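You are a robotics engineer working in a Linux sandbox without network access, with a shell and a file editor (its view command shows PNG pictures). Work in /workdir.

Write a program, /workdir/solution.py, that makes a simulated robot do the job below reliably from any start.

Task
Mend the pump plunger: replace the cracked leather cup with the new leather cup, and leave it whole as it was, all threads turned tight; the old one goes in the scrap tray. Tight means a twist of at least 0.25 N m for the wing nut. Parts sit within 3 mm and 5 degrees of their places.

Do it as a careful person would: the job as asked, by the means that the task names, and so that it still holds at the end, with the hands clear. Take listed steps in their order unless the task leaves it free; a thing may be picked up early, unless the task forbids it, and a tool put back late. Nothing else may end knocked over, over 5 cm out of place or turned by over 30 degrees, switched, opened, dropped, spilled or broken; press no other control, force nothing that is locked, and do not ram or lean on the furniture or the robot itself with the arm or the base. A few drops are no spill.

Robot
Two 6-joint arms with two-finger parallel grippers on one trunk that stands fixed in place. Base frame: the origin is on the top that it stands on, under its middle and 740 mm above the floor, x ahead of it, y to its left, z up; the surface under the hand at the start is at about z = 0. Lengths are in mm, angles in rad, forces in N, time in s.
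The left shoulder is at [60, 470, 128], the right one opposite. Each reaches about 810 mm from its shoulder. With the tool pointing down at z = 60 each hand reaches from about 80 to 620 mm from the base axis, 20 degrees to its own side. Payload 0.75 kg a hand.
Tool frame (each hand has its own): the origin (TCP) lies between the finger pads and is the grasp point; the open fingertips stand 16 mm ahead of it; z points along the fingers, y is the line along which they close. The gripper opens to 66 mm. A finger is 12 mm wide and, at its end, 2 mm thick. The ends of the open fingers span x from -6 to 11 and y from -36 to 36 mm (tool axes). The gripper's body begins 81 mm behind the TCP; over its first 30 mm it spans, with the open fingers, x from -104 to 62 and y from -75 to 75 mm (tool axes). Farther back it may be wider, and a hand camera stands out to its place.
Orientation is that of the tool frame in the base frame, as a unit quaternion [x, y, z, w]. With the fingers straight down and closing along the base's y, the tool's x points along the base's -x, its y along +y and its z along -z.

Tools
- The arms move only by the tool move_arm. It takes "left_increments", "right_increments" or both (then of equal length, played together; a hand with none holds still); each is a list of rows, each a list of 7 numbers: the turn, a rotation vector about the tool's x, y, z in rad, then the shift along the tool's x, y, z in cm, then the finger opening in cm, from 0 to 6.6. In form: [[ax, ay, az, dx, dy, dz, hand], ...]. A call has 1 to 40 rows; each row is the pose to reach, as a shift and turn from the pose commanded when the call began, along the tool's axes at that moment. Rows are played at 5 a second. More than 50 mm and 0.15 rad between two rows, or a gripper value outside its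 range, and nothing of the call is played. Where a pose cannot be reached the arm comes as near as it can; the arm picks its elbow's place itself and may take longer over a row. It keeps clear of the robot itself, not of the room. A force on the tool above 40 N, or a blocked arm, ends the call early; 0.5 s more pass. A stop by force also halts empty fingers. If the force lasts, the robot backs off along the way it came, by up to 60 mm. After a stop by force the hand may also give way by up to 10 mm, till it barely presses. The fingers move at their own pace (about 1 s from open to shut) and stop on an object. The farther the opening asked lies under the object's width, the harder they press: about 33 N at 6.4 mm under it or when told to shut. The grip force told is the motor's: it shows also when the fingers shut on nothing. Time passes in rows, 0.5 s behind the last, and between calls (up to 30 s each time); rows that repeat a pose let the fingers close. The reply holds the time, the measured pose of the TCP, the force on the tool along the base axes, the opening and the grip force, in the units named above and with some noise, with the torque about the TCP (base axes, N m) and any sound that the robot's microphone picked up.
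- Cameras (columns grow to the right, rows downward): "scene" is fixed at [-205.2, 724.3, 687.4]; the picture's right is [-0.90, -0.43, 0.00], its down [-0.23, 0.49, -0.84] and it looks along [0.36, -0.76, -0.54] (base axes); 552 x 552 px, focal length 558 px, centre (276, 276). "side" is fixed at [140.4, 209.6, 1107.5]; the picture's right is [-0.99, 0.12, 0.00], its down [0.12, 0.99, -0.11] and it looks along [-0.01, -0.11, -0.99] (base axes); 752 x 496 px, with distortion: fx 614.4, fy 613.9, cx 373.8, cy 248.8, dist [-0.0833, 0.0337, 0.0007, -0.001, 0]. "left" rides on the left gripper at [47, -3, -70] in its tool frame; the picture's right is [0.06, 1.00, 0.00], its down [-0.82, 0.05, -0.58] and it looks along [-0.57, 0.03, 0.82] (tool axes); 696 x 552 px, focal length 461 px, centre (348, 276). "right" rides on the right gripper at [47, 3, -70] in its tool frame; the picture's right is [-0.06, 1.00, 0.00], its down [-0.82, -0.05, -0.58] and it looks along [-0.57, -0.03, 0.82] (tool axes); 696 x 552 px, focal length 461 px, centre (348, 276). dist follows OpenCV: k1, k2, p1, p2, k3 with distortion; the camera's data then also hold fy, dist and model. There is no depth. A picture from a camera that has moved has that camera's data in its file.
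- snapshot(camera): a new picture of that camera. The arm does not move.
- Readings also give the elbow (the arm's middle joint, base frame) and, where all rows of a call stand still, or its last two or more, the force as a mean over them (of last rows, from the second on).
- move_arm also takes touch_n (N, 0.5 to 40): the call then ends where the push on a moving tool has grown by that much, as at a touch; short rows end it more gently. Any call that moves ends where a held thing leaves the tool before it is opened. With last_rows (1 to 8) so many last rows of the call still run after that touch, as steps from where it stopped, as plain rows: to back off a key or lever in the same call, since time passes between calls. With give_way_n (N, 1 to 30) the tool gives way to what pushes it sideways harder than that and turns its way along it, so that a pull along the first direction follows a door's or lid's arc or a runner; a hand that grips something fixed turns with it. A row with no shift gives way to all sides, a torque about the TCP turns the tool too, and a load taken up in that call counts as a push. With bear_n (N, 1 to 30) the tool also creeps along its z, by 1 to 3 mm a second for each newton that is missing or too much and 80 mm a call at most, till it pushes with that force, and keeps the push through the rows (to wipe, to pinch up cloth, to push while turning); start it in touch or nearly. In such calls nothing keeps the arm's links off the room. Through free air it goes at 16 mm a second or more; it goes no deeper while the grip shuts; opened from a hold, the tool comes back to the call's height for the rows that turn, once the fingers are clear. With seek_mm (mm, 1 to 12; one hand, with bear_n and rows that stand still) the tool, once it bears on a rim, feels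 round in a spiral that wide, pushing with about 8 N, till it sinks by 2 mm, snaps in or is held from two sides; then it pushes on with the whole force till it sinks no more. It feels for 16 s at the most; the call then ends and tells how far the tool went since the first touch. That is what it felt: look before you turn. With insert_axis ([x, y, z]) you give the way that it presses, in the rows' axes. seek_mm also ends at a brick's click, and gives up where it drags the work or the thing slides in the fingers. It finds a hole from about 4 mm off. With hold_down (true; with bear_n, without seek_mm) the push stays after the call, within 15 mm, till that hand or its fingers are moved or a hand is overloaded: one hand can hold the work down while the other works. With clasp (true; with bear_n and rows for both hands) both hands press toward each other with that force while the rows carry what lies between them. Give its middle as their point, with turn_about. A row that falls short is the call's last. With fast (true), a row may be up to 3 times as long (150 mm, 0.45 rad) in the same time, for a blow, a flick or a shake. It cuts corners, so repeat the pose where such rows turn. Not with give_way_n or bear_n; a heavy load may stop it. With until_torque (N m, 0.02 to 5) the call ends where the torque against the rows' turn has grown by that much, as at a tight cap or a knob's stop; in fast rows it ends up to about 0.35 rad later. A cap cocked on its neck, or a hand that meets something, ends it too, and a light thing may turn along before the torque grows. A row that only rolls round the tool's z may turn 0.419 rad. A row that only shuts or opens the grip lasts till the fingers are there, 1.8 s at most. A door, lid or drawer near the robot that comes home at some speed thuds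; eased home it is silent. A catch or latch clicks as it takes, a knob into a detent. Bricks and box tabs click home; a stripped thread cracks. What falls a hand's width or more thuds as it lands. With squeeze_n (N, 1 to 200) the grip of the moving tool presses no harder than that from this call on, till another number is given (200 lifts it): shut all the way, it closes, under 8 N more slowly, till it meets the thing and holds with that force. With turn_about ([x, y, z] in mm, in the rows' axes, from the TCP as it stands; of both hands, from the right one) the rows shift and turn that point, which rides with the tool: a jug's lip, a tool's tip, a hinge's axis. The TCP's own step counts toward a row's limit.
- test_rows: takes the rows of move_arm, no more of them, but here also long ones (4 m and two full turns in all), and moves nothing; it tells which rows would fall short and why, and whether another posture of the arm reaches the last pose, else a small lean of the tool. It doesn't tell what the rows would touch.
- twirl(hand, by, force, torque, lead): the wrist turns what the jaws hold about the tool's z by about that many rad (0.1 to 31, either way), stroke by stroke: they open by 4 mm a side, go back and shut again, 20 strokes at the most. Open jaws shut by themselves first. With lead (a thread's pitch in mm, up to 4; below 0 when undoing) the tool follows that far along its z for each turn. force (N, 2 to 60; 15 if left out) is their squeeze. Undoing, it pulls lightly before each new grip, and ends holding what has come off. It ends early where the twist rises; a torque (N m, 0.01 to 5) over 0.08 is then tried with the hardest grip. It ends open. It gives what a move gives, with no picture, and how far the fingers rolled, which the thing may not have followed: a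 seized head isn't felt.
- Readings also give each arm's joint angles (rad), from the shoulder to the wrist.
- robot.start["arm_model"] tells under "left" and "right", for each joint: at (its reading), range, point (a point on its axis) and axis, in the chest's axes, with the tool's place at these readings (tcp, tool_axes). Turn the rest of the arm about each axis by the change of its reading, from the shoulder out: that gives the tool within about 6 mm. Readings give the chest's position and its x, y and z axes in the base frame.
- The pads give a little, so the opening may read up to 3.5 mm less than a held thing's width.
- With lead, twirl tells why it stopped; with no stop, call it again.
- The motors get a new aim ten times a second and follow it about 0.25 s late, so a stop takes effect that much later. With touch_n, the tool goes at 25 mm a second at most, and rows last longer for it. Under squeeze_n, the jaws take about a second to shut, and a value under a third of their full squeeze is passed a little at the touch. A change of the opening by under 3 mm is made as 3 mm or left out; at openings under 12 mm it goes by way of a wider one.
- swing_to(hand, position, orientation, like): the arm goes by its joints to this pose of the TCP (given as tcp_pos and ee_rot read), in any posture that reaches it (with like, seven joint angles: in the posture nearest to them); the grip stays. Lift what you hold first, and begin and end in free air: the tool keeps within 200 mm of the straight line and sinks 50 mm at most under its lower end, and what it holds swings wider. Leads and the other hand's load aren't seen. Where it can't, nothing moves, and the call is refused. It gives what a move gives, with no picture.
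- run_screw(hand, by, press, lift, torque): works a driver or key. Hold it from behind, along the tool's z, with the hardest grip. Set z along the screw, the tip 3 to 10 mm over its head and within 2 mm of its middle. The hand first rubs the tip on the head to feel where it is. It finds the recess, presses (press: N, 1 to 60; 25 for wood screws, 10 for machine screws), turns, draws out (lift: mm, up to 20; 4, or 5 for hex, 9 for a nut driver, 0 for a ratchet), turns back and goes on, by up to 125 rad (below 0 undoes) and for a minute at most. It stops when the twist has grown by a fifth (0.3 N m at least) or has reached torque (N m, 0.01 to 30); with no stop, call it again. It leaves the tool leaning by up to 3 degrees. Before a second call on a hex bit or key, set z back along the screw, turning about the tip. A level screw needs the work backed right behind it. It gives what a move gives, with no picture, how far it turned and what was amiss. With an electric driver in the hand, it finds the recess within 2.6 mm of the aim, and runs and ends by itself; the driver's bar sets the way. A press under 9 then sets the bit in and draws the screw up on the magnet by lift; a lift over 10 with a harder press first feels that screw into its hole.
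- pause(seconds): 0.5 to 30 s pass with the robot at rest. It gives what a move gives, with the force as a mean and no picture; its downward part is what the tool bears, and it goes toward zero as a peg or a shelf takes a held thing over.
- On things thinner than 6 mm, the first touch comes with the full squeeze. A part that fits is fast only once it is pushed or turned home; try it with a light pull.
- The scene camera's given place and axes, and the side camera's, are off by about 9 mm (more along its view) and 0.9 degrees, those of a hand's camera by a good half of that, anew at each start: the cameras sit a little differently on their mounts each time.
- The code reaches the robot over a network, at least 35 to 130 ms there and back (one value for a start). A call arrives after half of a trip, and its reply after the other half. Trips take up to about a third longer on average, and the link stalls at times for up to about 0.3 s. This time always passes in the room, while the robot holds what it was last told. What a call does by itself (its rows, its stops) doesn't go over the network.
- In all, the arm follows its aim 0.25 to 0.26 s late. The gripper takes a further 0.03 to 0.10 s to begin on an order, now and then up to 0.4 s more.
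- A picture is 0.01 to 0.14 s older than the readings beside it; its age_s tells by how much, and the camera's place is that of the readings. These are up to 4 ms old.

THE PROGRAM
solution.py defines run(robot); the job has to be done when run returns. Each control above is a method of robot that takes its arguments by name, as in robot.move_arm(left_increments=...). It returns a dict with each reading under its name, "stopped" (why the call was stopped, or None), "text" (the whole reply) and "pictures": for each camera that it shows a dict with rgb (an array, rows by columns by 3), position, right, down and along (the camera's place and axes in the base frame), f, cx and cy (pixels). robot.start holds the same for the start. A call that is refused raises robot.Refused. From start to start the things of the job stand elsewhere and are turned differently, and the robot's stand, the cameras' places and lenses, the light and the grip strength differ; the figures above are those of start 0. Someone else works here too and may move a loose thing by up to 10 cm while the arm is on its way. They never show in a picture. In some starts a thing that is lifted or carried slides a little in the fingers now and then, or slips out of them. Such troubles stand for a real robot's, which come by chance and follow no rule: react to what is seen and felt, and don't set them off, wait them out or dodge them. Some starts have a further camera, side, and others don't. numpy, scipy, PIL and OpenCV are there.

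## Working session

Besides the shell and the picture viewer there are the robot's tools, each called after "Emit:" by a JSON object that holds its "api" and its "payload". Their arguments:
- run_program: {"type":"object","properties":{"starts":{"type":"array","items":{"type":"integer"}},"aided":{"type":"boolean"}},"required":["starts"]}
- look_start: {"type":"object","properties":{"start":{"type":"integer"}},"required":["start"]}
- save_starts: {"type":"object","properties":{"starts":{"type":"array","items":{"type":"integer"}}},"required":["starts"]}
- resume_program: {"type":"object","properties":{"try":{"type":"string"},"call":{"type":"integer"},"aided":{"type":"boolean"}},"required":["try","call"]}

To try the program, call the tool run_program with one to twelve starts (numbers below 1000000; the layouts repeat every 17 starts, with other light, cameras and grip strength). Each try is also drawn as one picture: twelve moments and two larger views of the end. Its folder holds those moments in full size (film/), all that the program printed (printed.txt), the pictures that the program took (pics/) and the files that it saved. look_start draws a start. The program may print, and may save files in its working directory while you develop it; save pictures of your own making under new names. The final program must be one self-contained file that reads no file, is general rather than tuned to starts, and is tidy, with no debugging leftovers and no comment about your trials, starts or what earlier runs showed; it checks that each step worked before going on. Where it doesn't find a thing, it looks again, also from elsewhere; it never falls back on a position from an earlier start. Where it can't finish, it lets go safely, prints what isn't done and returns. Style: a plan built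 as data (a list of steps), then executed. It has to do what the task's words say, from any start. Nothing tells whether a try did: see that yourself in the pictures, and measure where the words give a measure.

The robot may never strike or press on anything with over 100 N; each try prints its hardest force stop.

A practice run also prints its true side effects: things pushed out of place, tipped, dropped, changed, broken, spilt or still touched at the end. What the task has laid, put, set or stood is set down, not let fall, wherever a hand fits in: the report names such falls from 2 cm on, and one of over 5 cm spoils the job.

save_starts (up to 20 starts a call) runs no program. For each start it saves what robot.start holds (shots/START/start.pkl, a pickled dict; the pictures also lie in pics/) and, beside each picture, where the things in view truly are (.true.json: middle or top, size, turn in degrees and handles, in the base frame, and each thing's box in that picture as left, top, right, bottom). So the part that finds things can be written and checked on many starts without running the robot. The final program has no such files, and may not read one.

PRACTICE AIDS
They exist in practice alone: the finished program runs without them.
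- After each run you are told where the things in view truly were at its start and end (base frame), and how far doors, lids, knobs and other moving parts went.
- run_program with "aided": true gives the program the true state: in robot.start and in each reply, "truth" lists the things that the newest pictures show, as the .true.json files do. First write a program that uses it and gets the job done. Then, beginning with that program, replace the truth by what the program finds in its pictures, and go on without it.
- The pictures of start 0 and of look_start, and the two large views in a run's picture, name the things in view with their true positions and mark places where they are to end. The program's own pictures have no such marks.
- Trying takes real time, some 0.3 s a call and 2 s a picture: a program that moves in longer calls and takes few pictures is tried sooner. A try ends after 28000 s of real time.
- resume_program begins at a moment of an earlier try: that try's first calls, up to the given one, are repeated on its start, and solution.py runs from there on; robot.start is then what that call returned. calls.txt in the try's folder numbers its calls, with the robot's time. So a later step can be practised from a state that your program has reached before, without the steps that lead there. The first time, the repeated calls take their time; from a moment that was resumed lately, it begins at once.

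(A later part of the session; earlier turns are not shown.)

```bash
cd /workdir && cat src/c_view.py
```

```text
# ---------------------------------------------------------------- pictures

class Lens:
    def __init__(self, picture):
        self.focus = np.array([picture["f"], picture.get("fy") or picture["f"]], float)
        self.centre = np.array([picture["cx"], picture["cy"]], float) - 0.5
        self.dist = picture.get("dist")

    def bend(self, xy):
        if self.dist is None:
            return xy
        k1, k2, p1, p2, k3 = self.dist
        x, y = xy[..., 0], xy[..., 1]
        rr = np.minimum(x * x + y * y, 1.0)
        gain = 1 + rr * (k1 + rr * (k2 + rr * k3))
        return np.stack([x * gain + 2 * p1 * x * y + p2 * (rr + 2 * x * x),
                         y * gain + 2 * p2 * x * y + p1 * (rr + 2 * y * y)], -1)

    def project(self, pose, points):
        local = (points - pose[1]) @ pose[0]
        return self.centre + self.focus * self.bend(local[..., :2] / np.maximum(local[..., 2:], 5))


class Edges:
    """Outline points of a model, each with the edge pixel found for it."""

    def __init__(self, points, pixels, normals, solid, sought):
        self.points, self.pixels, self.normals = points, pixels, normals
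        self.solid, self.sought = solid, sought
        self.weights = np.full(len(points), 60 / max(len(points), 15))

    def gaps(self, lens, pose, points=None):
        points = self.points if points is None else points
        return ((lens.project(pose, points) - self.pixels) * self.normals).sum(1)


def peaks(score, grid, near, reach, spacing, least):
    """Up to three (score, place) maxima within reach of a place."""
    score = score * (np.linalg.norm(grid - near[:2], axis=2) < reach)
    found = []
    while len(found) < 3 and score.max() > least:
        around = np.linalg.norm(grid - grid[np.unravel_index(score.argmax(), score.shape)], axis=2) < spacing
        found.append((score.max(), np.r_[grid[around & (score > 0.93 * score.max())].mean(0), 0]))
        score = score * ~around
    return found


class View:
    """A picture and the best known pose of its camera."""

    def __init__(self, picture):
        self.rgb = np.asarray(picture["rgb"])
        self.lens = Lens(picture)
        axes = np.column_stack([picture["right"], picture["down"], picture["along"]])
        self.pose = Rotation.from_matrix(axes).as_matrix(), np.array(picture["position"], float)
        self.size = np.array(self.rgb.shape[1::-1])
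        self.hidden = np.zeros(self.rgb.shape[:2], np.uint8)

    def project(self, points):
        return self.lens.project(self.pose, np.asarray(points, float))

    def sample(self, image, pixels, outside=0.0):
        return ndimage.map_coordinates(image, [pixels[..., 1], pixels[..., 0]], order=1, cval=outside)

    def hide(self, polygon):
        """Leave this part of the picture, and a little more, out of all fits."""
        corners = [np.round(polygon).astype(np.int32)]
        cv2.fillPoly(self.hidden, corners, 1)
        cv2.polylines(self.hidden, corners, True, 1, 9)

    def hide_balls(self, balls):
        for centre, radius in zip(balls[:, :3], balls[:, 3]):
            if (centre - self.pose[1]) @ self.pose[0][:, 2] > 2 * radius:
                cv2.circle(self.hidden, self.project(centre).astype(int).tolist(), int(radius * self.scale(centre)), 1, -1)

    def shows(self, pixels, border=4):
        inside = ((pixels > border) & (pixels < self.size - 1 - border)).all(-1)
        spots = np.where(inside[..., None], pixels, 0).astype(int)
        return inside & (self.hidden[spots[..., 1], spots[..., 0]] == 0)

    @cached_property
    def signals(self):
        """Images that rise steeply into things of each colour."""
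        r, g, b = cv2.split(self.rgb.astype(np.float32))
        total = r + g + b + 30
        maps = {"blue": 4 * np.clip((b - r) / total, -0.2, 0.05), "brass": (r + g - 2 * b) / 200,
                "dark": -np.log(total), "worn": np.log(b + 10) / 2 - np.log(r + 10),
                "orange": 6 * (r - g) / total, "rim": (g + b) / 240}
        return {name: cv2.GaussianBlur(m, (0, 0), 0.7) for name, m in maps.items()}

    @cached_property
    def colours(self):
        """Masks of each colour, judged against the wood of the table under this light."""
        r, g, b = cv2.split(cv2.GaussianBlur(self.rgb.astype(np.float32), (0, 0), 1) + 4)
        red, yellow, light = np.log(r / g), np.log(g / b), np.log(r + g + b)
        warm = (red > 0.05) & (red < 0.38) & (yellow > 0.19) & (yellow < 0.55) & (light > 5)
        wood = [np.median(m[warm]) for m in (red, yellow, light)] if warm.sum() > 2000 else (0.2, 0.32, 5.7)
        red, yellow, light = red - wood[0], yellow - wood[1], light - wood[2]
        masks = {"wood": (abs(red) < 0.07) & (abs(yellow) < 0.12) & (light > -0.8),
                 "orange": (abs(red - 0.29) < 0.12) & (abs(yellow - 0.17) < 0.15),
                 "red": (red > 0.25) & (yellow < 0.02),
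                 "blue": (red + yellow < -0.88) & (red < -0.35),
                 "brass": (yellow > 0.2) & (abs(red) < 0.17),
                 "dark": (light < -0.4) & (red < -0.12),
                 "worn": (light < -0.1) & (abs(red + 0.07) < 0.12) & (abs(yellow + 0.27) < 0.13),
                 "steel": (light > 0.15) & (yellow < -0.17)}
        masks["ground"] = masks["wood"] | masks["red"]
        return {name: mask.astype(np.float32) for name, mask in masks.items()}

    def share(self, colour, grid, z, inner, outer):
        """For each point of a square grid, the seen share of a ring round it that has this colour."""
        cell = grid[1, 0, 0] - grid[0, 0, 0]
        pixels = self.project(np.dstack([grid, np.full(grid.shape[:2], z)]))
        seen = self.shows(pixels, 0).astype(np.float32)
        span = np.arange(-(outer // cell), outer // cell + 1) * cell
        radii = np.hypot(*np.meshgrid(span, span))
        ring = ((radii >= inner) & (radii <= outer)).astype(np.float32)
        have, seen = (cv2.filter2D(m, -1, ring / ring.sum(), borderType=cv2.BORDER_CONSTANT)
                      for m in (self.sample(self.colours[colour], pixels) * seen, seen))
        return have / np.maximum(seen, 0.6)

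    def outline(self, shape, gap=5.0):
        """Visible points of each solid's outline: (solid, points, pixels, normals)."""
        hulls = []
        for points, _ in shape:
            pixels = self.project(points)
            order = cv2.convexHull(pixels.astype(np.float32), returnPoints=False).ravel()
            corners = pixels[order]
            sides = np.roll(corners, -1, 0) - corners
            lengths = np.maximum(np.linalg.norm(sides, axis=1), 1e-9)
            hulls.append((order, corners, sides, lengths, sides[:, ::-1] * [1, -1] / lengths[:, None]))
        for i, ((points, colour), (order, corners, sides, lengths, normals)) in enumerate(zip(shape, hulls)):
            if colour is None or not 10 < lengths.sum() < 6000:
                continue
            ends = np.r_[0, np.cumsum(lengths)]
            along = np.linspace(0, ends[-1], max(30, int(ends[-1] / gap)), endpoint=False)
            k = np.searchsorted(ends, along, "right") - 1
            part = ((along - ends[k]) / lengths[k])[:, None]
            a, b = points[order[k]], points[np.roll(order, -1)[k]]
            depth_a, depth_b = [(end - self.pose[1]) @ self.pose[0][:, 2:] for end in (a, b)]
            spots = a + (b - a) * part * depth_a / (part * depth_a + (1 - part) * depth_b)
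            pixels = self.project(spots)
            seen = self.shows(pixels)
            for j, (_, others, _, _, outward) in enumerate(hulls):
                if j > i or (j < i and shape[j][1] == colour != "rim"):
                    seen &= (pixels @ outward.T - (others * outward).sum(1)).max(1) > 3
            yield i, spots[seen], pixels[seen], normals[k][seen]

    def nearest_edge(self, colour, pixels, normals, reach):
        """Where the colour's signal falls most steeply along each normal."""
        steps = np.arange(-reach - 1, reach + 1.01, 0.5)
        line = np.clip(pixels[:, None] + normals[:, None] * steps[:, None], 0, self.size - 1)
        values = self.sample(self.signals[colour], line)
        fall, steps = values[:, :-2] - values[:, 2:], steps[1:-1]
        fall = abs(fall) if colour == "rim" else fall
        best = np.clip(np.argmax(fall * np.exp(-0.5 * (steps / reach) ** 2), 1), 1, len(steps) - 2)
        a, b, c = (fall[np.arange(len(best)), best + k] for k in (-1, 0, 1))
        shift = steps[best] + 0.5 * np.clip(0.5 * (a - c) / np.minimum(a - 2 * b + c, -1e-6), -1, 1)
        return pixels + normals * shift[:, None], b > 0.04

    def edges(self, shape, reach):
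        found, sought = [(np.zeros((0, 3)), np.zeros((0, 2)), np.zeros((0, 2)), np.zeros(0, int))], 0
        for i, points, pixels, normals in self.outline(shape):
            sought += len(points)
            if len(points):
                pixels, good = self.nearest_edge(shape[i][1], pixels, normals, reach)
                found.append((points[good], pixels[good], normals[good], np.full(good.sum(), i)))
        return Edges(*map(np.concatenate, zip(*found)), sought)

    def contrast(self, shape, width):
        """A quick measure of how well the shape's outline parts its colour from the rest."""
        total = 0.0
        for i, _, pixels, normals in self.outline(shape, 8.0):
            inside, outside = (self.sample(self.signals[shape[i][1]], np.clip(pixels + w * normals, 0, self.size - 1))
                               for w in (-width, width))
            total += np.clip(abs(inside - outside) if shape[i][1] == "rim" else inside - outside, -0.4, 0.4).sum()
        return total

    def scale(self, point):
        """Pixels to a millimetre at this point."""
        return self.lens.focus[0] / max((point - self.pose[1]) @ self.pose[0][:, 2], 40)

    def align(self, shape, guess, sigma, reach):
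        """Lay the shape on the picture from this pose on; sigma bounds the shift and the turn."""
        def pose(x):
            return turn(x[3:]) @ guess.R, guess.p + x[:3]

        def gaps(x):
            R, p = pose(x)
            return edges.gaps(self.lens, self.pose, points @ R.T + p), edges.weights

        x = np.zeros(6)
        for reach in np.geomspace(max(reach, 4), 3, 4):
            edges = self.edges(placed(shape, *pose(x)), reach)
            if len(edges.points) < 12:
                return guess._replace(share=0.0)
            points = (edges.points - pose(x)[1]) @ pose(x)[0]
            x = robust_fit(gaps, x, np.maximum(sigma, 1e-4), np.zeros(6), max(reach / 4, 0.6), 3)
        tolerance = max(1.2, 0.4 * self.scale(guess.p))
        return Fit(*pose(x), np.sum(abs(gaps(x)[0]) < tolerance) / max(edges.sought, 30))

    def match(self, shape, guesses, sigma, slack, keep=3):
        """The best fit from the most promising of these guesses, each good to slack mm."""
        reach = min(slack * self.scale(guesses[0].p), 30)
        if len(guesses) > keep:
            guesses = sorted(guesses, key=lambda g: -self.contrast(placed(shape, g.R, g.p), max(reach / 2, 2)))
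        return max((self.align(shape, guess, sigma, reach) for guess in guesses[:keep]), key=lambda fit: fit.share)

    def spot_vise(self, near, reach):
        """(score, place) where brass stands over blue."""
        grid = square_grid(near, reach + 70, 5)
        score = self.share("blue", grid, 40, 0, 65) * self.share("brass", grid, 128, 0, 24)
        return peaks(score, grid, near, reach, 100, 0.02)

    def find_vise(self, stack, near, yaws, tilt):
        """The fit of the vise near a place, for a camera whose tilt is known this well."""
        places = [place for _, place in self.spot_vise(near, 110)] or [near]
        guesses = [upright(places[0] + [x, y, 0], yaw) for yaw in yaws for x in (-7, 7) for y in (-7, 7)]
        return self.match(vise_shape(stack), guesses, [20, 20, 12, tilt, tilt, 0.15], 14, 6)

    def handle_share(self, fit):
        """How much steel shows where the vise at this pose has its handle."""
        bar = np.mgrid[88:112:2, -60:61:2, 29:30].reshape(3, -1).T
        return self.sample(self.colours["steel"], self.project(bar @ fit.R.T + fit.p)).mean()

    def anchor(self, seen, true):
        """Move the camera so that what was seen at one pose stands at its true one."""
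        R = true.R @ seen.R.T
        self.pose = R @ self.pose[0], true.p + R @ (self.pose[1] - seen.p)

    def find(self, name, near, reach):
        """The fits of this part standing upright within reach of a place, the best first."""
        kind, level = KINDS[name], near[2]
        radius, height = kind.patch
        grid = square_grid(near, reach + radius + 30, radius / 6)
        score = (self.share(kind.colour, grid, level + height, 0, radius)
                 * self.share("ground", grid, level, 1.25 * radius + 6, 1.25 * radius + 20))
        yaws = np.arange(0, np.pi, 15 * DEG) if name == NUT else [0.0]
        sigma = [6, 6, 1, 0, 0, 0.2 * (name == NUT)]
        fits = [self.match(kind.shape, [upright(at_height(place, level), yaw) for yaw in yaws], sigma, radius / 4 + 1)
                for _, place in peaks(score, grid, near, reach, 2 * radius, 0.15)]
        return sorted((fit for fit in fits if fit.share > 0.5), key=lambda fit: -fit.share)

    def tray_votes(self, grid):
        """1 where the picture is red over a tray's whole height, -1 where it shows the table."""
        red, wood = ([self.sample(self.colours[colour], self.project(np.dstack([grid, np.full(grid.shape[:2], z)])))
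                      for z in (3, 25)] for colour in ("red", "wood"))
        return np.minimum(*red) - np.maximum(*wood)


def find_tray(views, near, reach):
    """The fit of the red rectangle that these pictures agree on; of equal ones, the nearest."""
    grid = square_grid(near, reach + 100, 4)
    votes = np.clip(sum(view.tray_votes(grid) for view in views), -1, 1).astype(np.float32)
    distance = np.linalg.norm(grid - near[:2], axis=2)
    fits = []
    for yaw in np.arange(0, np.pi, 7.5 * DEG):
        kernel = (abs(square_grid((0, 0), 96, 4) @ turn(UP * yaw)[:2, :2]) < (72, 57)).all(2).astype(np.float32)
        score = cv2.filter2D(votes, -1, kernel / kernel.sum(), borderType=cv2.BORDER_CONSTANT)
        score = np.where(distance < reach, score - 1e-4 * distance, -1)
        fits.append(upright(np.r_[grid[np.unravel_index(score.argmax(), score.shape)], 0], yaw, score.max()))
    return max(fits, key=lambda fit: fit.share)
```

```bash
cd /workdir && cat src/d_arm.py src/e_space.py
```

```text
# ---------------------------------------------------------------- an arm

JOINTS = [0, 1, 3, 4, 5, 6]
# Spread of an arm's unknown errors: joint offsets, sag of shoulder and elbow
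# per N m, turn and shift of the camera's mount, shift of the whole arm.
ERROR_SPREAD = np.r_[np.array([1, 1, 1, 2.5, 2.5, 2.5, 0.12, 0.12, 0.35, 0.35, 0.35]) * DEG, 4, 4, 4, 1, 1, 1]
FRICTION = np.array([0.15, 0.65, 0.45, 0.25, 0.25, 0.1]) * DEG
# Balls (x, y, z, radius) in the tool frame that cover the open hand.
HAND = np.array([(2, side * y, z, radius) for side in (-1, 1)
                 for y, z, radius in ((35, 9, 8), (42, -10, 12), (47, -42, 17), (42, -112, 42))]
                + [(-70, 0, -112, 42), (47, 0, -88, 24), (0, 0, -180, 45)], float)
FULL_STRETCH = 0.985
MOST_ROLL = 2.85
OPEN = 66.0


class Arm:
    """One arm. Its poses are true ones: readings corrected by what its camera has seen."""

    def __init__(self, robot, side):
        self.robot, self.side = robot, side
        start = robot.start
        model = start["arm_model"][side]
        chest = np.array(start["chest position"], float)
        self.zero = np.array(model["at"])[JOINTS]
        self.limits = np.array(model["range"])[JOINTS]
        self.points = np.array(model["point"])[JOINTS] + chest
        self.axes = np.array(model["axis"])[JOINTS]
        self.axes /= np.linalg.norm(self.axes, axis=1)[:, None]
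        self.tool = Rotation.from_matrix(np.transpose(model["tool_axes"])).as_matrix(), model["tcp"] + chest
        self.shoulder = self.points[1]
        self.upper, self.fore, self.hand = np.linalg.norm(np.diff([*self.points[[1, 2, 4]], self.tool[1]], axis=0), axis=1)
        self.inward = -np.sign(self.shoulder[1])
        self.sense = -np.sign(self.axes[5] @ self.tool[0][:, 2])
        self.errors = np.zeros(len(ERROR_SPREAD))
        sign = 1 if side == "left" else -1
        axes = [[0.06 * sign, 0.9982, 0], [-0.8167, 0.0492 * sign, -0.575], [-0.574, 0.0345 * sign, 0.8182]]
        self.mount = Rotation.from_matrix(np.transpose(axes)).as_matrix(), np.array([47.2, -2.87 * sign, -70.2])
        self.read(start)
        self.aim = self.q.copy()
        self.grip = OPEN
        self.lag = np.column_stack([np.zeros(6), FRICTION])
        self.lag_doubt = np.array([np.diag([0.4 * DEG, 0.4 * f]) ** 2 for f in FRICTION])
        self.camera_offsets = []
        self.sightings = []
        self.finger_edges = []
        self.held = self.hold = self.width = self.lost = None

    # -- kinematics

    def chain(self, q):
        R, shift, points, axes = np.eye(3), np.zeros(3), [], []
        for axis, point, angle in zip(self.axes, self.points, q - self.zero):
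            points.append(R @ point + shift)
            axes.append(R @ axis)
            step = turn(axis * angle)
            shift = R @ (point - step @ point) + shift
            R = R @ step
        return R @ self.tool[0], R @ self.tool[1] + shift, np.array(points), np.array(axes)

    def jacobian(self, q):
        R, p, points, axes = self.chain(q)
        return R, p, np.vstack([axes.T, np.cross(axes, p - points).T])

    def joints_for(self, R, p, q):
        """Joint angles near q that give this pose by the arm's own model, or None."""
        q = q.copy()
        for _ in range(40):
            R_now, p_now, J = self.jacobian(q)
            step = np.linalg.lstsq(J, np.r_[turn_of(R @ R_now.T), p - p_now], rcond=None)[0]
            q += step * min(1, 0.3 / max(abs(step).max(), 1e-9))
            if abs(step).max() < 1e-6:
                return q if np.all((q > self.limits[:, 0]) & (q < self.limits[:, 1])) else None
        return None

    def bent(self, q, errors):
        """How far each joint truly stands from its reading."""
        _, _, points, axes = self.chain(q)
        levers = [np.cross(points[4] - points[j], -UP) @ axes[j] for j in (1, 2)]
        loads = np.array(levers) * [0.015, 0.014] - [6.0, 4.3] * np.sign(levers)
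        return errors[:6] + np.r_[0, errors[6:8] * loads, 0, 0, 0]

    def tool_pose(self, q, errors):
        R, p = self.chain(q + self.bent(q, errors))[:2]
        return R, p + errors[14:17]

    def camera_mount(self, errors):
        return turn(errors[8:11]) @ self.mount[0], self.mount[1] + errors[11:14]

    def camera_pose(self, q, errors):
        R, p = self.tool_pose(q, errors)
        R_mount, p_mount = self.camera_mount(errors)
        return R @ R_mount, p + R @ p_mount

    def readings_for(self, R, p, near):
        """The joint readings at which the tool truly has this pose, or None."""
        q = self.joints_for(R, p - self.errors[14:17], near)
        return None if q is None else q - self.bent(q, self.errors)

    def stretch(self, p):
        """The share of its length that the arm needs to stand upright at p."""
        return np.linalg.norm(p + UP * self.hand - self.shoulder) / (self.upper + self.fore)

    def strain(self, p):
        """About how many mm a place lies beyond the ring in which the arm moves at ease."""
        return max(600 * (self.stretch(p) - FULL_STRETCH), 200 - apart(p, self.shoulder), 0)

    def roll(self, yaw, p):
        """The wrist's roll; it is zero with the camera toward the shoulder."""
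        return wrap(yaw - bearing(self.shoulder - p))

    def yaw_for(self, roll, p):
        return bearing(self.shoulder - p) + roll

    def orientation(self, yaw, p):
        """Tool axes with the fingers down, leaning outward only as far as the reach demands."""
        out = p - self.shoulder
        span, longest = np.linalg.norm(out), FULL_STRETCH * (self.upper + self.fore)
        lean = np.arcsin(out[2] / span) + np.arcsin(np.clip(
            (span ** 2 + self.hand ** 2 - longest ** 2) / (2 * self.hand * span), -1, 1))
        down = np.column_stack([heading(yaw), heading(yaw - np.pi / 2), -UP])
        return turn(heading(bearing(out) - np.pi / 2) * max(lean, 0)) @ down

    def body(self, yaw, p):
        """Balls that cover the hand, the forearm and the upper arm's outer half."""
        R = self.orientation(yaw, p)
        wrist = p - self.hand * R[:, 2]
        span = np.linalg.norm(wrist - self.shoulder)
        way = (wrist - self.shoulder) / span
        along = (self.upper ** 2 - self.fore ** 2 + span ** 2) / (2 * span)
        across = (UP - way * way[2]) / np.hypot(*way[:2])
        elbow = self.shoulder + way * along + across * np.sqrt(max(self.upper ** 2 - along ** 2, 0))
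        links = np.vstack([np.linspace(wrist, elbow, 6), np.linspace(elbow, self.shoulder, 6)[1:3]])
        return np.vstack([np.c_[HAND[:, :3] @ R.T + p, HAND[:, 3]], np.c_[links, np.full(len(links), 42)]])

    @property
    def pose(self):
        return self.tool_pose(self.q, self.errors)

    @property
    def position(self):
        return self.pose[1]

    @property
    def yaw(self):
        return bearing(self.pose[0][:, 0])

    # -- readings

    def read(self, reply):
        self.reply = reply
        self.opening = reply[self.side + "_opening"]
        self.squeeze = reply[self.side + "_grasp_force"]
        self.force = np.array(reply[self.side + "_ft_force"], float)
        self.moment = np.array(reply[self.side + "_moment"], float)
        self.read_pose = (Rotation.from_quat(reply[self.side + "_ee_rot"]).as_matrix(),
                          np.array(reply[self.side + "_tcp_pos"], float))
        q = np.array(reply[self.side + "_joint angles"])[JOINTS]
        R, p, J = self.jacobian(q)
        noise = np.array([6e-4] * 3 + [0.08] * 3 + [6e-4] * 6)
        gaps = np.r_[turn_of(self.read_pose[0] @ R.T), self.read_pose[1] - p, np.zeros(6)]
        self.q = q + np.linalg.lstsq(np.vstack([J, np.eye(6)]) / noise[:, None], gaps / noise, rcond=None)[0]

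    def look(self):
        """A picture from the hand; it also shows anew how the held part sits in the fingers."""
        view = View(self.robot.snapshot(camera=self.side)["pictures"][self.side])
        R = view.pose[0] @ self.mount[0].T
        p = view.pose[1] - R @ self.mount[1]
        self.camera_offsets.append(p - self.read_pose[1])
        q = self.joints_for(R, p - np.median(self.camera_offsets, 0), self.q)
        self.q = view.q = self.q if q is None else q
        if not self.finger_edges and self.opening > 50:
            self.sight_fingers(view)
        view.pose = self.camera_mount(self.errors)
        for corners in fingers(self.opening):
            root, tip, heel, back = view.project(corners)
            side = 0 if root[0] < tip[0] else view.size[0]
            view.hide([(side, min(root[1], 290)), root, tip, heel, heel + 3 * (back - heel), (side, 2000)])
        if self.held:
            self.sight_hold(view)
        view.pose = self.camera_pose(view.q, self.errors)
        return view

    def sight_hold(self, view):
        shape = squeezed(self.held, self.opening)
        guesses = [self.hold._replace(p=self.hold.p + [x, 0, z]) for x in range(-6, 7) for z in (-3, 0, 3, 6)]
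        fit = view.match(shape, guesses, [2, 0.3, 2, 0.01, 0.1, 0.1 * (self.held == NUT)], 1.2, 6)
        self.hold = fit if fit.share > 0.55 else self.hold._replace(share=0.0)
        for points, _ in placed(shape, self.hold.R, self.hold.p):
            view.hide(cv2.convexHull(view.project(points).astype(np.float32)))

    # -- calibration

    def sight_fingers(self, view):
        """Find where the camera sits on the hand from the fingers' outline."""
        points, ways = [], []
        for corners, side in zip(fingers(self.opening), (-1, 1)):
            for a, b, first, last, count in ((1, 0, 0.05, 0.5, 25), (1, 2, 0.2, 0.8, 8), (2, 3, 0.05, 0.8, 25)):
                points += [corners[a] + (corners[b] - corners[a]) * t for t in np.linspace(first, last, count)]
                ways += [(corners[b] - corners[a]) * side * (1 if b == 0 else -1)] * count
        points, ways = np.array(points), np.array(ways)

        def outline(mount):
            pixels = view.lens.project(mount, points)
            along = view.lens.project(mount, points + 0.01 * ways) - pixels
            return pixels, along[:, ::-1] * [1, -1] / np.linalg.norm(along, axis=1)[:, None]

        dark = cv2.GaussianBlur(np.minimum(view.signals["dark"], -5.0), (0, 0), 2)
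        pixels, normals = outline(self.mount)
        shifts = np.mgrid[-14:14.1:1, -14:14.1:1, -16:16.1:2].reshape(3, -1).T
        pixels = view.lens.project(self.mount, points[::3] - shifts[:, None])
        contrast = (view.sample(dark, pixels - 6 * normals[::3], -5.5)
                    - view.sample(dark, pixels + 6 * normals[::3], -5.5))
        errors = self.errors.copy()
        errors[11:14] = shifts[np.clip(contrast, -0.3, 0.3).sum(1).argmax()]
        for reach in (12, 6, 3):
            pixels, normals = outline(self.camera_mount(errors))
            pixels, good = view.nearest_edge("dark", pixels, normals, reach)
            good &= view.shows(pixels)
            edges = Edges(points[good], pixels[good], normals[good], None, len(points))
            errors = robust_fit(lambda e: (edges.gaps(view.lens, self.camera_mount(e)), edges.weights),
                                errors, ERROR_SPREAD, np.zeros(len(errors)), reach / 4)
        if np.sum(abs(edges.gaps(view.lens, self.camera_mount(errors))) < 1) > 0.6 * len(points):
            self.finger_edges.append((view.lens, edges))
            self.errors[8:14] = errors[8:14]

    def calibrate(self, vise, settled):
        """Fit the arm's errors to all sightings of the vise; returns the vise's pose, refined unless settled."""
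        count = len(self.errors)

        def residuals(x):
            errors, R, p = x[:count], turn(UP * x[-1]), np.r_[x[count:-1], 0]
            parts = [(edges.gaps(lens, self.camera_mount(errors)), edges.weights) for lens, edges in self.finger_edges]
            parts += [(edges.gaps(lens, self.camera_pose(q, errors), edges.points @ R.T + p), edges.weights)
                      for lens, q, edges in self.sightings]
            return tuple(map(np.concatenate, zip(*parts)))

        x = np.r_[self.errors, vise.p[:2], vise.yaw]
        spread = np.r_[ERROR_SPREAD, np.array([40, 40, 0.3]) * (1e-4 if settled else 1)]
        centre = np.r_[np.zeros(count), x[count:]]
        for scale in (30, 5, 1):
            x = robust_fit(residuals, x, spread, centre, scale, 2)
        self.errors = x[:count]
        return vise if settled else upright(np.r_[x[count:-1], 0], x[-1])

    # -- motion

    def send(self, rows, **options):
        rows = [[float(value) for value in (*row, self.grip / 10)] for row in rows]
        reply = self.robot.move_arm(**{self.side + "_increments": rows}, **options)
        self.read(reply)
        if reply["stopped"] or "bear_n" in options:
            self.aim = self.q.copy()
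            self.lag_doubt[:, 0, 0] += (0.6 * DEG) ** 2
        if self.held and (self.opening < self.width - 6 or "left the tool" in (reply["stopped"] or "")):
            self.lost, self.held = self.held, None
            raise Trouble("the %s left the fingers" % self.lost)
        return reply["stopped"]

    def play(self, aims, **options):
        """One call through these commanded joint angles; returns why it was stopped, if it was."""
        R0, p0 = self.chain(self.aim)[:2]
        poses = [self.chain(q)[:2] for q in aims]
        self.aim = np.array(aims[-1])
        return self.send([(*turn_of(R0.T @ R), *(R0.T @ (p - p0) / 10)) for R, p in poses], **options)

    def spin(self, angle, step=0.4, **options):
        """Turn the wrist alone, anticlockwise as seen from above."""
        self.aim = self.aim + np.eye(6)[5] * self.sense * angle
        turns = np.linspace(0, -angle, int(np.ceil(abs(angle) / step)) + 1)[1:]
        return self.send([(0, 0, part, 0, 0, 0) for part in turns], **options)

    def shut(self, force):
        self.grip = 0.0
        self.play([self.aim], squeeze_n=force)

    def open(self):
        self.grip, self.held = OPEN, None
        self.play([self.aim])

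    def poses(self, waypoints, step):
        """(yaw, position) along straight lines through these pairs, the wrist rolling evenly."""
        poses = [(self.yaw, self.position)]
        for to_yaw, to_p in waypoints:
            yaw, p = poses[-1]
            roll, to_roll = self.roll(yaw, p), self.roll(to_yaw, to_p)
            count = int(np.ceil(max(1, np.linalg.norm(to_p - p) / step, abs(to_roll - roll) / 0.13)))
            poses += [(self.yaw_for(roll + (to_roll - roll) * t, p + (to_p - p) * t), p + (to_p - p) * t)
                      for t in np.arange(1, count + 1) / count]
        return poses[1:]

    def move(self, *waypoints, step=30.0, rest=1, free=True):
        """Go through these (yaw, position) pairs, each joint led by the lag that its friction gives it."""
        poses = self.poses(waypoints, step)
        aims, start, before, q, way = [self.aim], self.q, self.q, self.q, np.zeros(6)
        for yaw, p in poses:
            q = self.readings_for(self.orientation(yaw, p), p, q)
            if q is None:
                raise Trouble("the %s arm cannot reach %s" % (self.side, np.round(p)))
            moving = abs(q - before) > 0.06 * DEG
            way = np.where(moving, np.sign(q - before), way)
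            before = np.where(moving, q, before)
            lead, wanted = self.aim - self.q, self.lag[:, 0] + way * self.lag[:, 1]
            stuck = free & (len(poses) == 1) & (way * (lead - wanted) > 0)
            aims += self.rows_between(aims[-1], q + np.where(stuck, lead, wanted))
        aims += [aims[-1]] * rest
        for first in range(1, len(aims), 40):
            stopped = self.play(aims[first:first + 40])
            if stopped:
                raise Trouble("the %s arm met something (%s)" % (self.side, stopped))
        if free:
            self.learn_lag(np.where(abs(self.q - start) > 0.15 * DEG, way, 0))

    def rows_between(self, first, last):
        (R0, p0), (R1, p1) = self.chain(first)[:2], self.chain(last)[:2]
        count = max(1, np.linalg.norm(turn_of(R0.T @ R1)) / 0.143, np.linalg.norm(p1 - p0) / 45)
        return list(np.linspace(first, last, int(np.ceil(count)) + 1)[1:])

    def learn_lag(self, way):
        """Per joint, filter the steady lag and the friction's share of it."""
        for j in np.flatnonzero(way):
            h = np.array([1, way[j]])
            doubt = self.lag_doubt[j] + np.diag([0.06 * DEG, 0.01 * DEG]) ** 2
            gain = doubt @ h / (h @ doubt @ h + (0.15 * DEG) ** 2)
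            self.lag[j] += gain * (self.aim[j] - self.q[j] - h @ self.lag[j])
            self.lag[j, 1] = np.clip(self.lag[j, 1], 0.3 * FRICTION[j], 3 * FRICTION[j])
            self.lag_doubt[j] = doubt - np.outer(gain, h @ doubt)

    def settle(self, yaw, p, level=0.6, height=1.5, tries=6):
        """Correct the resting pose till it is this near; tells whether it got there."""
        for left in range(tries, -1, -1):
            if apart(self.position, p) < level and abs(self.position[2] - p[2]) < height:
                return True
            if left:
                self.move((yaw, p), rest=0)
        return False


# ---------------------------------------------------------------- the room for the arms

class Prism(namedtuple("Prism", "p yaw half radius top")):
    """An upright obstacle over a rectangle with round corners."""

    def gaps(self, points):
        local = abs((points[..., :2] - self.p[:2]) @ turn(UP * self.yaw)[:2, :2]) - self.half
        side = np.linalg.norm(np.maximum(local, 0), axis=-1) - self.radius
        above = points[..., 2] - self.top
        return np.where((side > 0) & (above > 0), np.hypot(side, above), np.maximum(side, above))


def post(p, radius, top):
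    return Prism(p, 0.0, (0, 0), radius, top)


class Space:
    """Known things as prisms, and all else on the table as cells that no picture has shown empty."""

    CELL = 10.0
    CORNER = np.array([-500.0, -800.0, 0.0])
    SIZE = (131, 161, 29)

    def __init__(self, arms):
        self.floor = self.CORNER + self.CELL * np.dstack([*np.indices(self.SIZE[:2]), np.zeros(self.SIZE[:2])])
        self.empty = np.zeros(self.SIZE, bool)
        self.known = np.zeros(self.SIZE[:2], bool)
        self.arms = arms
        self.things = {}
        self.distance = None
        self.put("mast", post(np.zeros(3), 55, 80), post(np.zeros(3), 28, 1000))
        for arm in arms:
            self.put(arm.side + " base", post(arm.shoulder, 110, 20), post(arm.shoulder, 70, 170))
            outside = arm.shoulder - [0, arm.inward * 1130, 0]
            self.things["the unseen room on the " + arm.side] = [Prism(outside, 0.0, (2000, 0), 1000, 2000)]

    def put(self, name, *prisms):
        self.things[name] = prisms
        for prism in prisms:
            self.known |= prism.gaps(self.floor) < 25
        self.distance = None

    def carve(self, view):
        """Cells through which the picture shows the table are empty."""
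        index = np.nonzero(~self.empty)
        points = self.CORNER + self.CELL * np.transpose(index)
        pixels = view.project(points)
        wood = cv2.erode(view.colours["wood"] * (view.hidden == 0), np.ones((5, 5), np.uint8))
        self.empty[index] = ((points - view.pose[1]) @ view.pose[0][:, 2] > 30) & (view.sample(wood, pixels) > 0.5)
        self.distance = None

    def bare(self):
        """The table's top, where a picture has shown it free."""
        labels = ndimage.label(ndimage.binary_opening(self.empty[..., 0], np.ones((3, 3))))[0]
        return (labels > 0) & np.isin(labels, labels[self.known])

    def unknown(self):
        """Cells over the table that may belong to something else; what has a small foot is taken to be low."""
        bare, table = self.bare(), np.zeros(self.SIZE[:2], np.uint8)
        if bare.any():
            cv2.fillConvexPoly(table, cv2.convexHull(np.argwhere(bare.T).astype(np.int32)), 1)
        feet = ndimage.label(ndimage.binary_opening((table > 0) & ~self.empty[..., 0] & ~self.known, np.ones((3, 3))))[0]
        tallest = (feet > 0) * (4 + 1.2 * np.sqrt(np.bincount(feet.ravel())[feet]))
        return (np.arange(self.SIZE[2]) < tallest[..., None]) & ~self.empty

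    def prisms(self, ignore):
        arms = [Prism((arm.shoulder + arm.position) / 2, bearing(arm.position - arm.shoulder),
                      (apart(arm.shoulder, arm.position) / 2, 0), 70, 700) for arm in self.arms if arm not in ignore]
        return arms + [prism for name, prisms in self.things.items() if name not in ignore for prism in prisms]

    def gaps(self, balls, ignore=()):
        """How far each ball (x, y, z, radius) is from the nearest obstacle."""
        if self.distance is None:
            solid = self.unknown()
            self.distance = ndimage.distance_transform_edt(~solid) if solid.any() else np.full(self.SIZE, 99.0)
        index = np.moveaxis((balls[..., :3] - self.CORNER) / self.CELL, -1, 0)
        level = ndimage.map_coordinates(self.distance, index, order=1, mode="nearest")
        gaps = self.CELL * np.hypot(level, np.maximum(index[2] - self.SIZE[2] + 1, 0))
        return np.min([gaps] + [prism.gaps(balls) for prism in self.prisms(ignore)], 0) - balls[..., 3]

    def clearances(self, arm, poses, ignore=()):
        """For each pose, how far the hand and how far the links behind it keep from everything."""
        gaps = self.gaps(np.array([arm.body(*pose) for pose in poses]), (arm, *ignore))
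        return np.column_stack([gaps[:, :len(HAND)].min(1), gaps[:, len(HAND):].min(1)])

    def best_yaw(self, arm, p, yaws=None):
        """(yaw, clearances) of a hand working at p: clear of all else first, with the least roll second."""
        yaws = arm.yaw_for(np.arange(-165, 166, 15) * DEG, p) if yaws is None else np.array(yaws)
        here = [name for name, prisms in self.things.items()
                if name in (TRAY, "vise", *KINDS) and prisms[0].gaps(at_height(p, 0)) <= 0]
        gaps = self.clearances(arm, [(yaw, p) for yaw in yaws], here + self.arms)
        rolls = abs(arm.roll(yaws, p))
        slants = np.array([abs(arm.orientation(yaw, p)[2, 1]) for yaw in yaws])
        best = np.argmax(np.minimum(gaps[:, 0], 30) - 3 * rolls - 200 * slants - 1000 * (rolls > MOST_ROLL))
        return yaws[best], gaps[best]

    def route(self, arm, yaw, goal):
        """Waypoints up, across and down to the goal: the shortest way that keeps clear."""
        start = arm.position
        roll = (arm.roll(arm.yaw, start) + arm.roll(yaw, goal)) / 2
        across = heading(bearing(goal - start) + np.pi / 2)
        routes = []
        for level in sorted({max(start[2], goal[2], z) for z in (130 * (apart(start, goal) > 40), 220, 325)}):
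            for aside in (0, 80, -80, 170, -170):
                middle = at_height((start + goal) / 2 + aside * across, level)
                waypoints = [(arm.yaw, at_height(start, level)), (arm.yaw_for(roll, middle), middle),
                             (yaw, at_height(goal, level)), (yaw, goal)]
                poses = [(arm.yaw, start)] + arm.poses(waypoints, 25)
                gaps = self.clearances(arm, poses)
                steps = np.linalg.norm(np.diff([p for _, p in poses], axis=0), axis=1)
                gone = np.r_[0, np.cumsum(steps)][:, None]
                wanted = np.minimum(30, np.minimum(gaps[0] + gone / 3, gaps[-1] + (gone[-1] - gone) / 3))
                strain = max(arm.strain(p) for _, p in poses)
                routes.append((steps.sum() + 40 * (wanted - gaps).max(0).sum() + 5 * strain, waypoints))
        return min(routes, key=lambda route: route[0])[1]

    def parking(self, arms, near):
        """A bare place near a point, with room for the hand of each of these arms."""
        room = ndimage.distance_transform_edt(self.bare() | self.known & ~self.unknown()[..., 0]) * self.CELL
        room = np.min([room] + [prism.gaps(self.floor) for prism in self.prisms(arms)], 0)
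        cost = np.linalg.norm(self.floor - at_height(near, 0), axis=2) - 3 * np.minimum(room, 80)
        for arm in arms:
            reach = np.linalg.norm(self.floor - at_height(arm.shoulder, 0), axis=2)
            cost += 4 * np.maximum(reach - 480, 0) + 4 * np.maximum(230 - reach, 0) + 1e4 * (reach > 580)
        cost += 1e4 * ((room < 45) | ~ndimage.binary_erosion(self.bare(), iterations=3))
        while cost.min() < 5e3:
            place = self.floor[np.unravel_index(cost.argmin(), cost.shape)]
            if all(self.best_yaw(arm, place + UP * 19)[1].min() > 15 for arm in arms):
                return place
            cost += 1e4 * (np.linalg.norm(self.floor - place, axis=2) < 25)
        raise Trouble("no free place on the table")
```

```bash
cd /workdir && sed -n 1,300p src/f_job.py
```

```text
# ---------------------------------------------------------------- the job

GRIP_HEIGHT = 18.5    # of the TCP over a part's underside; the fingertips end just above that
HOVER = 62.0          # of the TCP over the table, to look at a part before gripping it
OVER_ROD = 212.0      # of the TCP, with a held part clear of the stud
HIGH = 325.0          # of the TCP, clear of all that stands on the table
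HUB_FLAT = 22.5 * DEG
TIGHT = 0.45          # N m beyond the wrist's friction: the 0.25 asked for, with a margin
TIGHT_ENOUGH = 0.35
MIDDLE = np.array([200.0, 0.0, 0.0])


def lies_in(tray, cup):
    return np.all(abs((cup.p - tray.p) @ tray.R)[:2] < (42, 28))


class Job:
    def __init__(self, robot):
        self.robot = robot
        self.arms = [Arm(robot, "left"), Arm(robot, "right")]
        self.space = Space(self.arms)
        self.vise = None
        self.false_vises = []
        self.stack = [OLD_CUP, PLATE, COLLAR, NUT]
        self.places = {}
        self.last_seen = {}
        self.mistaken = []
        self.camera_poses = {}

    # -- moving about

    def nearest(self, p):
        return min(self.arms, key=lambda arm: apart(arm.shoulder, p))

    def able(self, p):
        """The arms with reach and room to work at p, the one nearer to the vise first."""
        arms = [arm for arm in self.arms if arm.stretch(p) < FULL_STRETCH - 0.005]
        gaps = {arm: self.space.best_yaw(arm, p)[1].min() for arm in arms or [self.nearest(p)]}
        arms = [arm for arm in gaps if gaps[arm] >= min(0, max(gaps.values()))]
        return sorted(arms, key=lambda arm: apart(arm.shoulder, self.vise.p))

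    def travel(self, arm, yaw, goal):
        arm.move(*self.space.route(arm, yaw, goal))

    def rise(self, arm):
        over_rod = self.vise and apart(arm.position, self.vise.p) < 60
        height = OVER_ROD if over_rod else HOVER
        if arm.position[2] < height - 5:
            arm.move((arm.yaw, at_height(arm.position, height)), step=8 if arm.held else 20, free=not arm.held)

    def park(self, arm):
        if abs(arm.position[1]) < 285 or arm.position[2] < HIGH - 15:
            home = at_height(arm.shoulder + heading(arm.inward * 45 * DEG) * 240, HIGH)
            self.travel(arm, arm.yaw_for(0, home), home)

    def make_way(self, arm):
        for other in self.arms:
            if other is not arm:
                self.park(other)
        return arm

    def use(self, arm):
        """Clear the other arm away, and calibrate this one if that is still to do."""
        self.make_way(arm)
        if len(arm.sightings) < 3:
            self.calibrate(arm)
        return arm

    def face(self, arm, target, roll, height):
        """Bring the camera to look at a point, steeply and from about this side if there is room."""
        poses, costs = [], []
        for slope in (0.55, 0.8, 1.05):
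            for aside in np.arange(-3.0, 3.1, 0.2):
                yaw = arm.yaw_for(roll + aside, target)
                p = at_height(target + heading(yaw) * (slope * (height + 70 - target[2]) - 47), height)
                poses.append((yaw, p))
                costs.append(10 * abs(aside) + 60 * slope + arm.strain(p) + 1000 * (abs(arm.roll(yaw, p)) > MOST_ROLL))
        room = np.minimum(self.space.clearances(arm, poses), 30).sum(1)
        self.travel(arm, *poses[np.argmax(3 * room - costs)])

    # -- finding things

    def fixed_views(self):
        views = {name: View(self.robot.snapshot(camera=name)["pictures"][name])
                 for name in self.robot.start["pictures"] if name not in ("left", "right")}
        for name, view in views.items():
            if name not in self.camera_poses:
                seen = view.find_vise(self.stack, self.vise.p, [self.vise.yaw], 0.015)
                if seen.share > 0.65:
                    view.anchor(seen, self.vise)
                    self.camera_poses[name] = view.pose
            if name in self.camera_poses:
                view.pose = self.camera_poses[name]
                self.space.carve(view)
            for arm in self.arms:
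                view.hide_balls(arm.body(arm.yaw, arm.position) + [0, 0, 0, 20])
        return list(views.values())

    def look_round(self, arm):
        view = arm.look()
        if len(arm.sightings) >= 3:
            self.space.carve(view)
        return view

    def scan(self):
        """Pictures all round from each hand, high over the table."""
        for reach in (400, 260):
            for arm in self.arms:
                p = at_height(arm.shoulder + heading(arm.inward * 60 * DEG) * reach, HIGH + 15)
                for roll in (0, 1.3, 2.6, -1.3, -2.6):
                    self.travel(self.make_way(arm), arm.yaw_for(roll, p), p)
                    yield self.look_round(arm)

    def guess_vise(self):
        """Poses of the vise as one picture after another suggests them."""
        pictures = sorted(self.robot.start["pictures"].items(), key=lambda item: item[0] in ("left", "right"))
        for views in ((View(picture) for _, picture in pictures), self.scan()):
            for view in views:
                for _, place in view.spot_vise(MIDDLE, 700):
                    fit = view.find_vise(self.stack, place, np.arange(0, 360, 15) * DEG, 0.05)
                    turned = view.find_vise(self.stack, place, [fit.yaw + np.pi], 0.05)
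                    fit = max(fit, turned, key=view.handle_share)
                    if fit.share > 0.65 and view.handle_share(fit) > 0.05:
                        yield upright(at_height(fit.p, 0), fit.yaw)

    def sight_vise(self, arm):
        """Take a picture, and sharpen the arm's calibration by the vise in it."""
        view, shape = arm.look(), vise_shape(self.stack)
        if len(arm.sightings) < 3:
            fit = view.find_vise(self.stack, self.vise.p, [self.vise.yaw], 0.07)
        else:
            fit = view.match(shape, [self.vise], [3, 3, 3, 0.012, 0.012, 0.012], 4)
        if fit.share > 0.55:
            edges = view.edges(placed(shape, fit.R, fit.p), 2.5)
            edges.points = (edges.points - fit.p) @ fit.R
            arm.sightings = arm.sightings[:5] + arm.sightings[5:][-3:] + [(view.lens, view.q, edges)]
            self.vise = arm.calibrate(self.vise, settled="vise" in self.space.things)
            view.pose = arm.camera_pose(view.q, arm.errors)
        return view

    def calibrate(self, arm):
        """Look at the vise from three sides; returns the pictures."""
        views = []
        for roll in (0, 1.3, -1.3, 0.6, -0.6):
            if len(arm.sightings) < 3:
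                self.face(arm, self.vise.p + UP * 30, roll, HIGH)
                views.append(self.sight_vise(arm))
        if len(arm.sightings) < 3:
            raise Trouble("the %s hand's camera does not find the vise" % arm.side)
        for view in views:
            view.pose = arm.camera_pose(view.q, arm.errors)
            self.space.carve(view)
        return views

    def spot(self, name, views, near, reach):
        """Find a loose thing in these pictures and note its place; None if they do not show it."""
        if name == TRAY:
            fits = [fit for fit in [find_tray(views, near, reach)] if fit.share > 0.3]
        else:
            taken = [fit.p for other, fit in self.places.items() if other not in (name, TRAY)] + self.mistaken
            fits = [fit for view in views for fit in view.find(name, near, reach)
                    if all(apart(fit.p, p) > 20 for p in taken)]
        if not fits:
            return None
        fit = self.places[name] = max(fits, key=lambda fit: fit.share)
        self.space.put(name, Prism(fit.p, fit.yaw, (65, 50), 10, 28) if name == TRAY else post(fit.p, *KINDS[name].bulk))
        return fit

    def forget(self, name, near):
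        self.places.pop(name, None)
        self.space.things.pop(name, None)
        self.last_seen[name] = at_height(near, 0)

    def locate(self, name):
        """Where a loose thing is; if that is not known, look for it from ever more places."""
        def viewpoints():
            yield self.fixed_views()
            arm = self.nearest(near)
            for roll in (0, 2.1, -2.1):
                self.face(self.make_way(arm), near, roll, 240)
                yield [self.look_round(arm)]
            yield from ([view] for view in self.scan())

        if name not in self.places:
            near = self.last_seen.get(name, self.vise.p)
            if not any(self.spot(name, views, near, 200) or self.spot(name, views, MIDDLE, 750)
                       for views in viewpoints()):
                raise Trouble("the %s is nowhere to be seen" % name)
        return self.places[name]

    def look_at_rod(self, arm, roll=0.0):
        """A picture from just over the stud; a held part is kept out of the way."""
        yaw = arm.yaw_for(roll, self.vise.p)
        self.travel(arm, yaw, at_height(self.vise.p + heading(yaw) * (-24 if arm.held else 10), OVER_ROD))
        return self.sight_vise(arm)

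    def match_nut(self, view):
        guesses = [upright(self.vise.p + UP * z, yaw) for z in (151, 155, 159) for yaw in np.arange(0, 180, 12) * DEG]
        return view.match(KINDS[NUT].shape, guesses, [0.5, 0.5, 3, 0, 0, 0.2], 2.5, 5)

    def sight_nut(self, arm):
        """The nut's pose on the stud."""
        for roll in (np.clip(arm.roll(arm.yaw, arm.position), -0.5, 0.5), 1.3, -1.3):
            fit = self.match_nut(self.look_at_rod(arm, roll))
            if fit.share > 0.5:
                return fit
        raise Trouble("no wing nut shows on the stud")

    def shows_on_rod(self, arm, name):
        """Whether the nut's outline shows on the stud, or a flat part's colour over its seat."""
        kind, view = KINDS[name], self.look_at_rod(arm)
        if name == NUT:
            return self.match_nut(view).share > 0.5
        face = lathe(*[(radius, kind.seat + kind.bulk[1]) for radius in np.linspace(8, kind.bulk[0] - 2, 4)])
        return view.sample(view.colours[kind.colour], view.project(face + self.vise.p)).mean() > 0.4

    # -- handling parts

    def holder(self, name):
        return next((arm for arm in self.arms if arm.held == name), None)

    def reach_down(self, arm, yaw, p):
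        """Lower the open fingers round something, from exactly above."""
        above = p + UP * 28
        arm.move((yaw, above))
        arm.settle(yaw, above, height=3)
        arm.move((yaw, p), step=8, free=False)
        if arm.position[2] > p[2] + 6:
            raise Trouble("the fingers came down on something")
        arm.settle(yaw, p, level=0.8, tries=4)

    def grip(self, arm, name):
        arm.shut(KINDS[name].squeeze)
        if not KINDS[name].width[0] < arm.opening < KINDS[name].width[1]:
            raise Trouble("no proper hold on the %s" % name)

    def lift(self, arm, name, place):
        """Raise the gripped part from its place."""
        R, p = arm.pose
        arm.held, arm.width = name, arm.opening
        arm.hold = Fit(R.T @ turn(UP * (place.yaw if name == NUT else arm.yaw)), R.T @ (place.p - p) * [1, 0, 1], 1.0)
        self.stack = [other for other in self.stack if other != name]
        self.forget(name, place.p)
        self.rise(arm)

    def pick_up(self, arm, name):
        """Take a part from the table, looking again until it lies right under the hand."""
        for _ in range(5):
            place = self.locate(name)
            if arm not in self.able(place.p + UP * GRIP_HEIGHT):
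                raise Trouble("the %s now lies better for the other arm" % name)
            self.make_way(arm)
            flats = [place.yaw + side * HUB_FLAT + half for side in (-1, 1) for half in (0, np.pi)]
            yaw, (gap, _) = self.space.best_yaw(arm, place.p + UP * GRIP_HEIGHT, flats if name == NUT else None)
            seen = None
            if gap > -10:
                self.travel(arm, yaw, place.p + UP * HOVER)
                seen = self.spot(name, [arm.look()], place.p, 120)
            if seen is None:
                self.mistaken.append(place.p)
                self.forget(name, place.p)
            elif apart(seen.p, place.p) < 10 and abs(wrap(seen.yaw - place.yaw, np.pi)) < 0.2:
                self.reach_down(arm, yaw + wrap(seen.yaw - place.yaw, np.pi), seen.p + UP * GRIP_HEIGHT)
                self.grip(arm, name)
                return self.lift(arm, name, seen)
        raise Trouble("the %s is not where it seemed to be" % name)

    def set_down(self, arm, place):
        """Put the held part down, let go only once it stands, and see it there."""
        name = arm.held
        yaw = self.space.best_yaw(arm, place + UP * GRIP_HEIGHT)[0]
        self.travel(arm, yaw, place + UP * HOVER)
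        arm.look()
        landed = place - arm.orientation(yaw, place + UP * GRIP_HEIGHT) @ arm.hold.p
        arm.move((yaw, landed + UP * 9), step=10, free=False)
        if arm.position[2] < landed[2] + 15:
            arm.move((yaw, landed - UP * 4), step=2.5, free=False)
        if arm.position[2] > landed[2] + 7:
            raise Trouble("something is in the way under the %s" % name)
        arm.open()
        self.forget(name, place)
        self.rise(arm)
        view = arm.look()
        self.mistaken.clear()
        if not self.spot(name, [view], place, 30):
            raise Trouble("the %s does not stand where it was set down" % name)
        return view

    def take(self, arm, name):
        """Get a part into this hand, from the rod or from the table."""
        if arm.held == name:
            return
        self.use(arm)
        if name not in self.stack:
            self.pick_up(arm, name)
        elif name == NUT:
            self.unscrew(arm)
        else:
            seat = self.vise.p + UP * KINDS[name].seat
```

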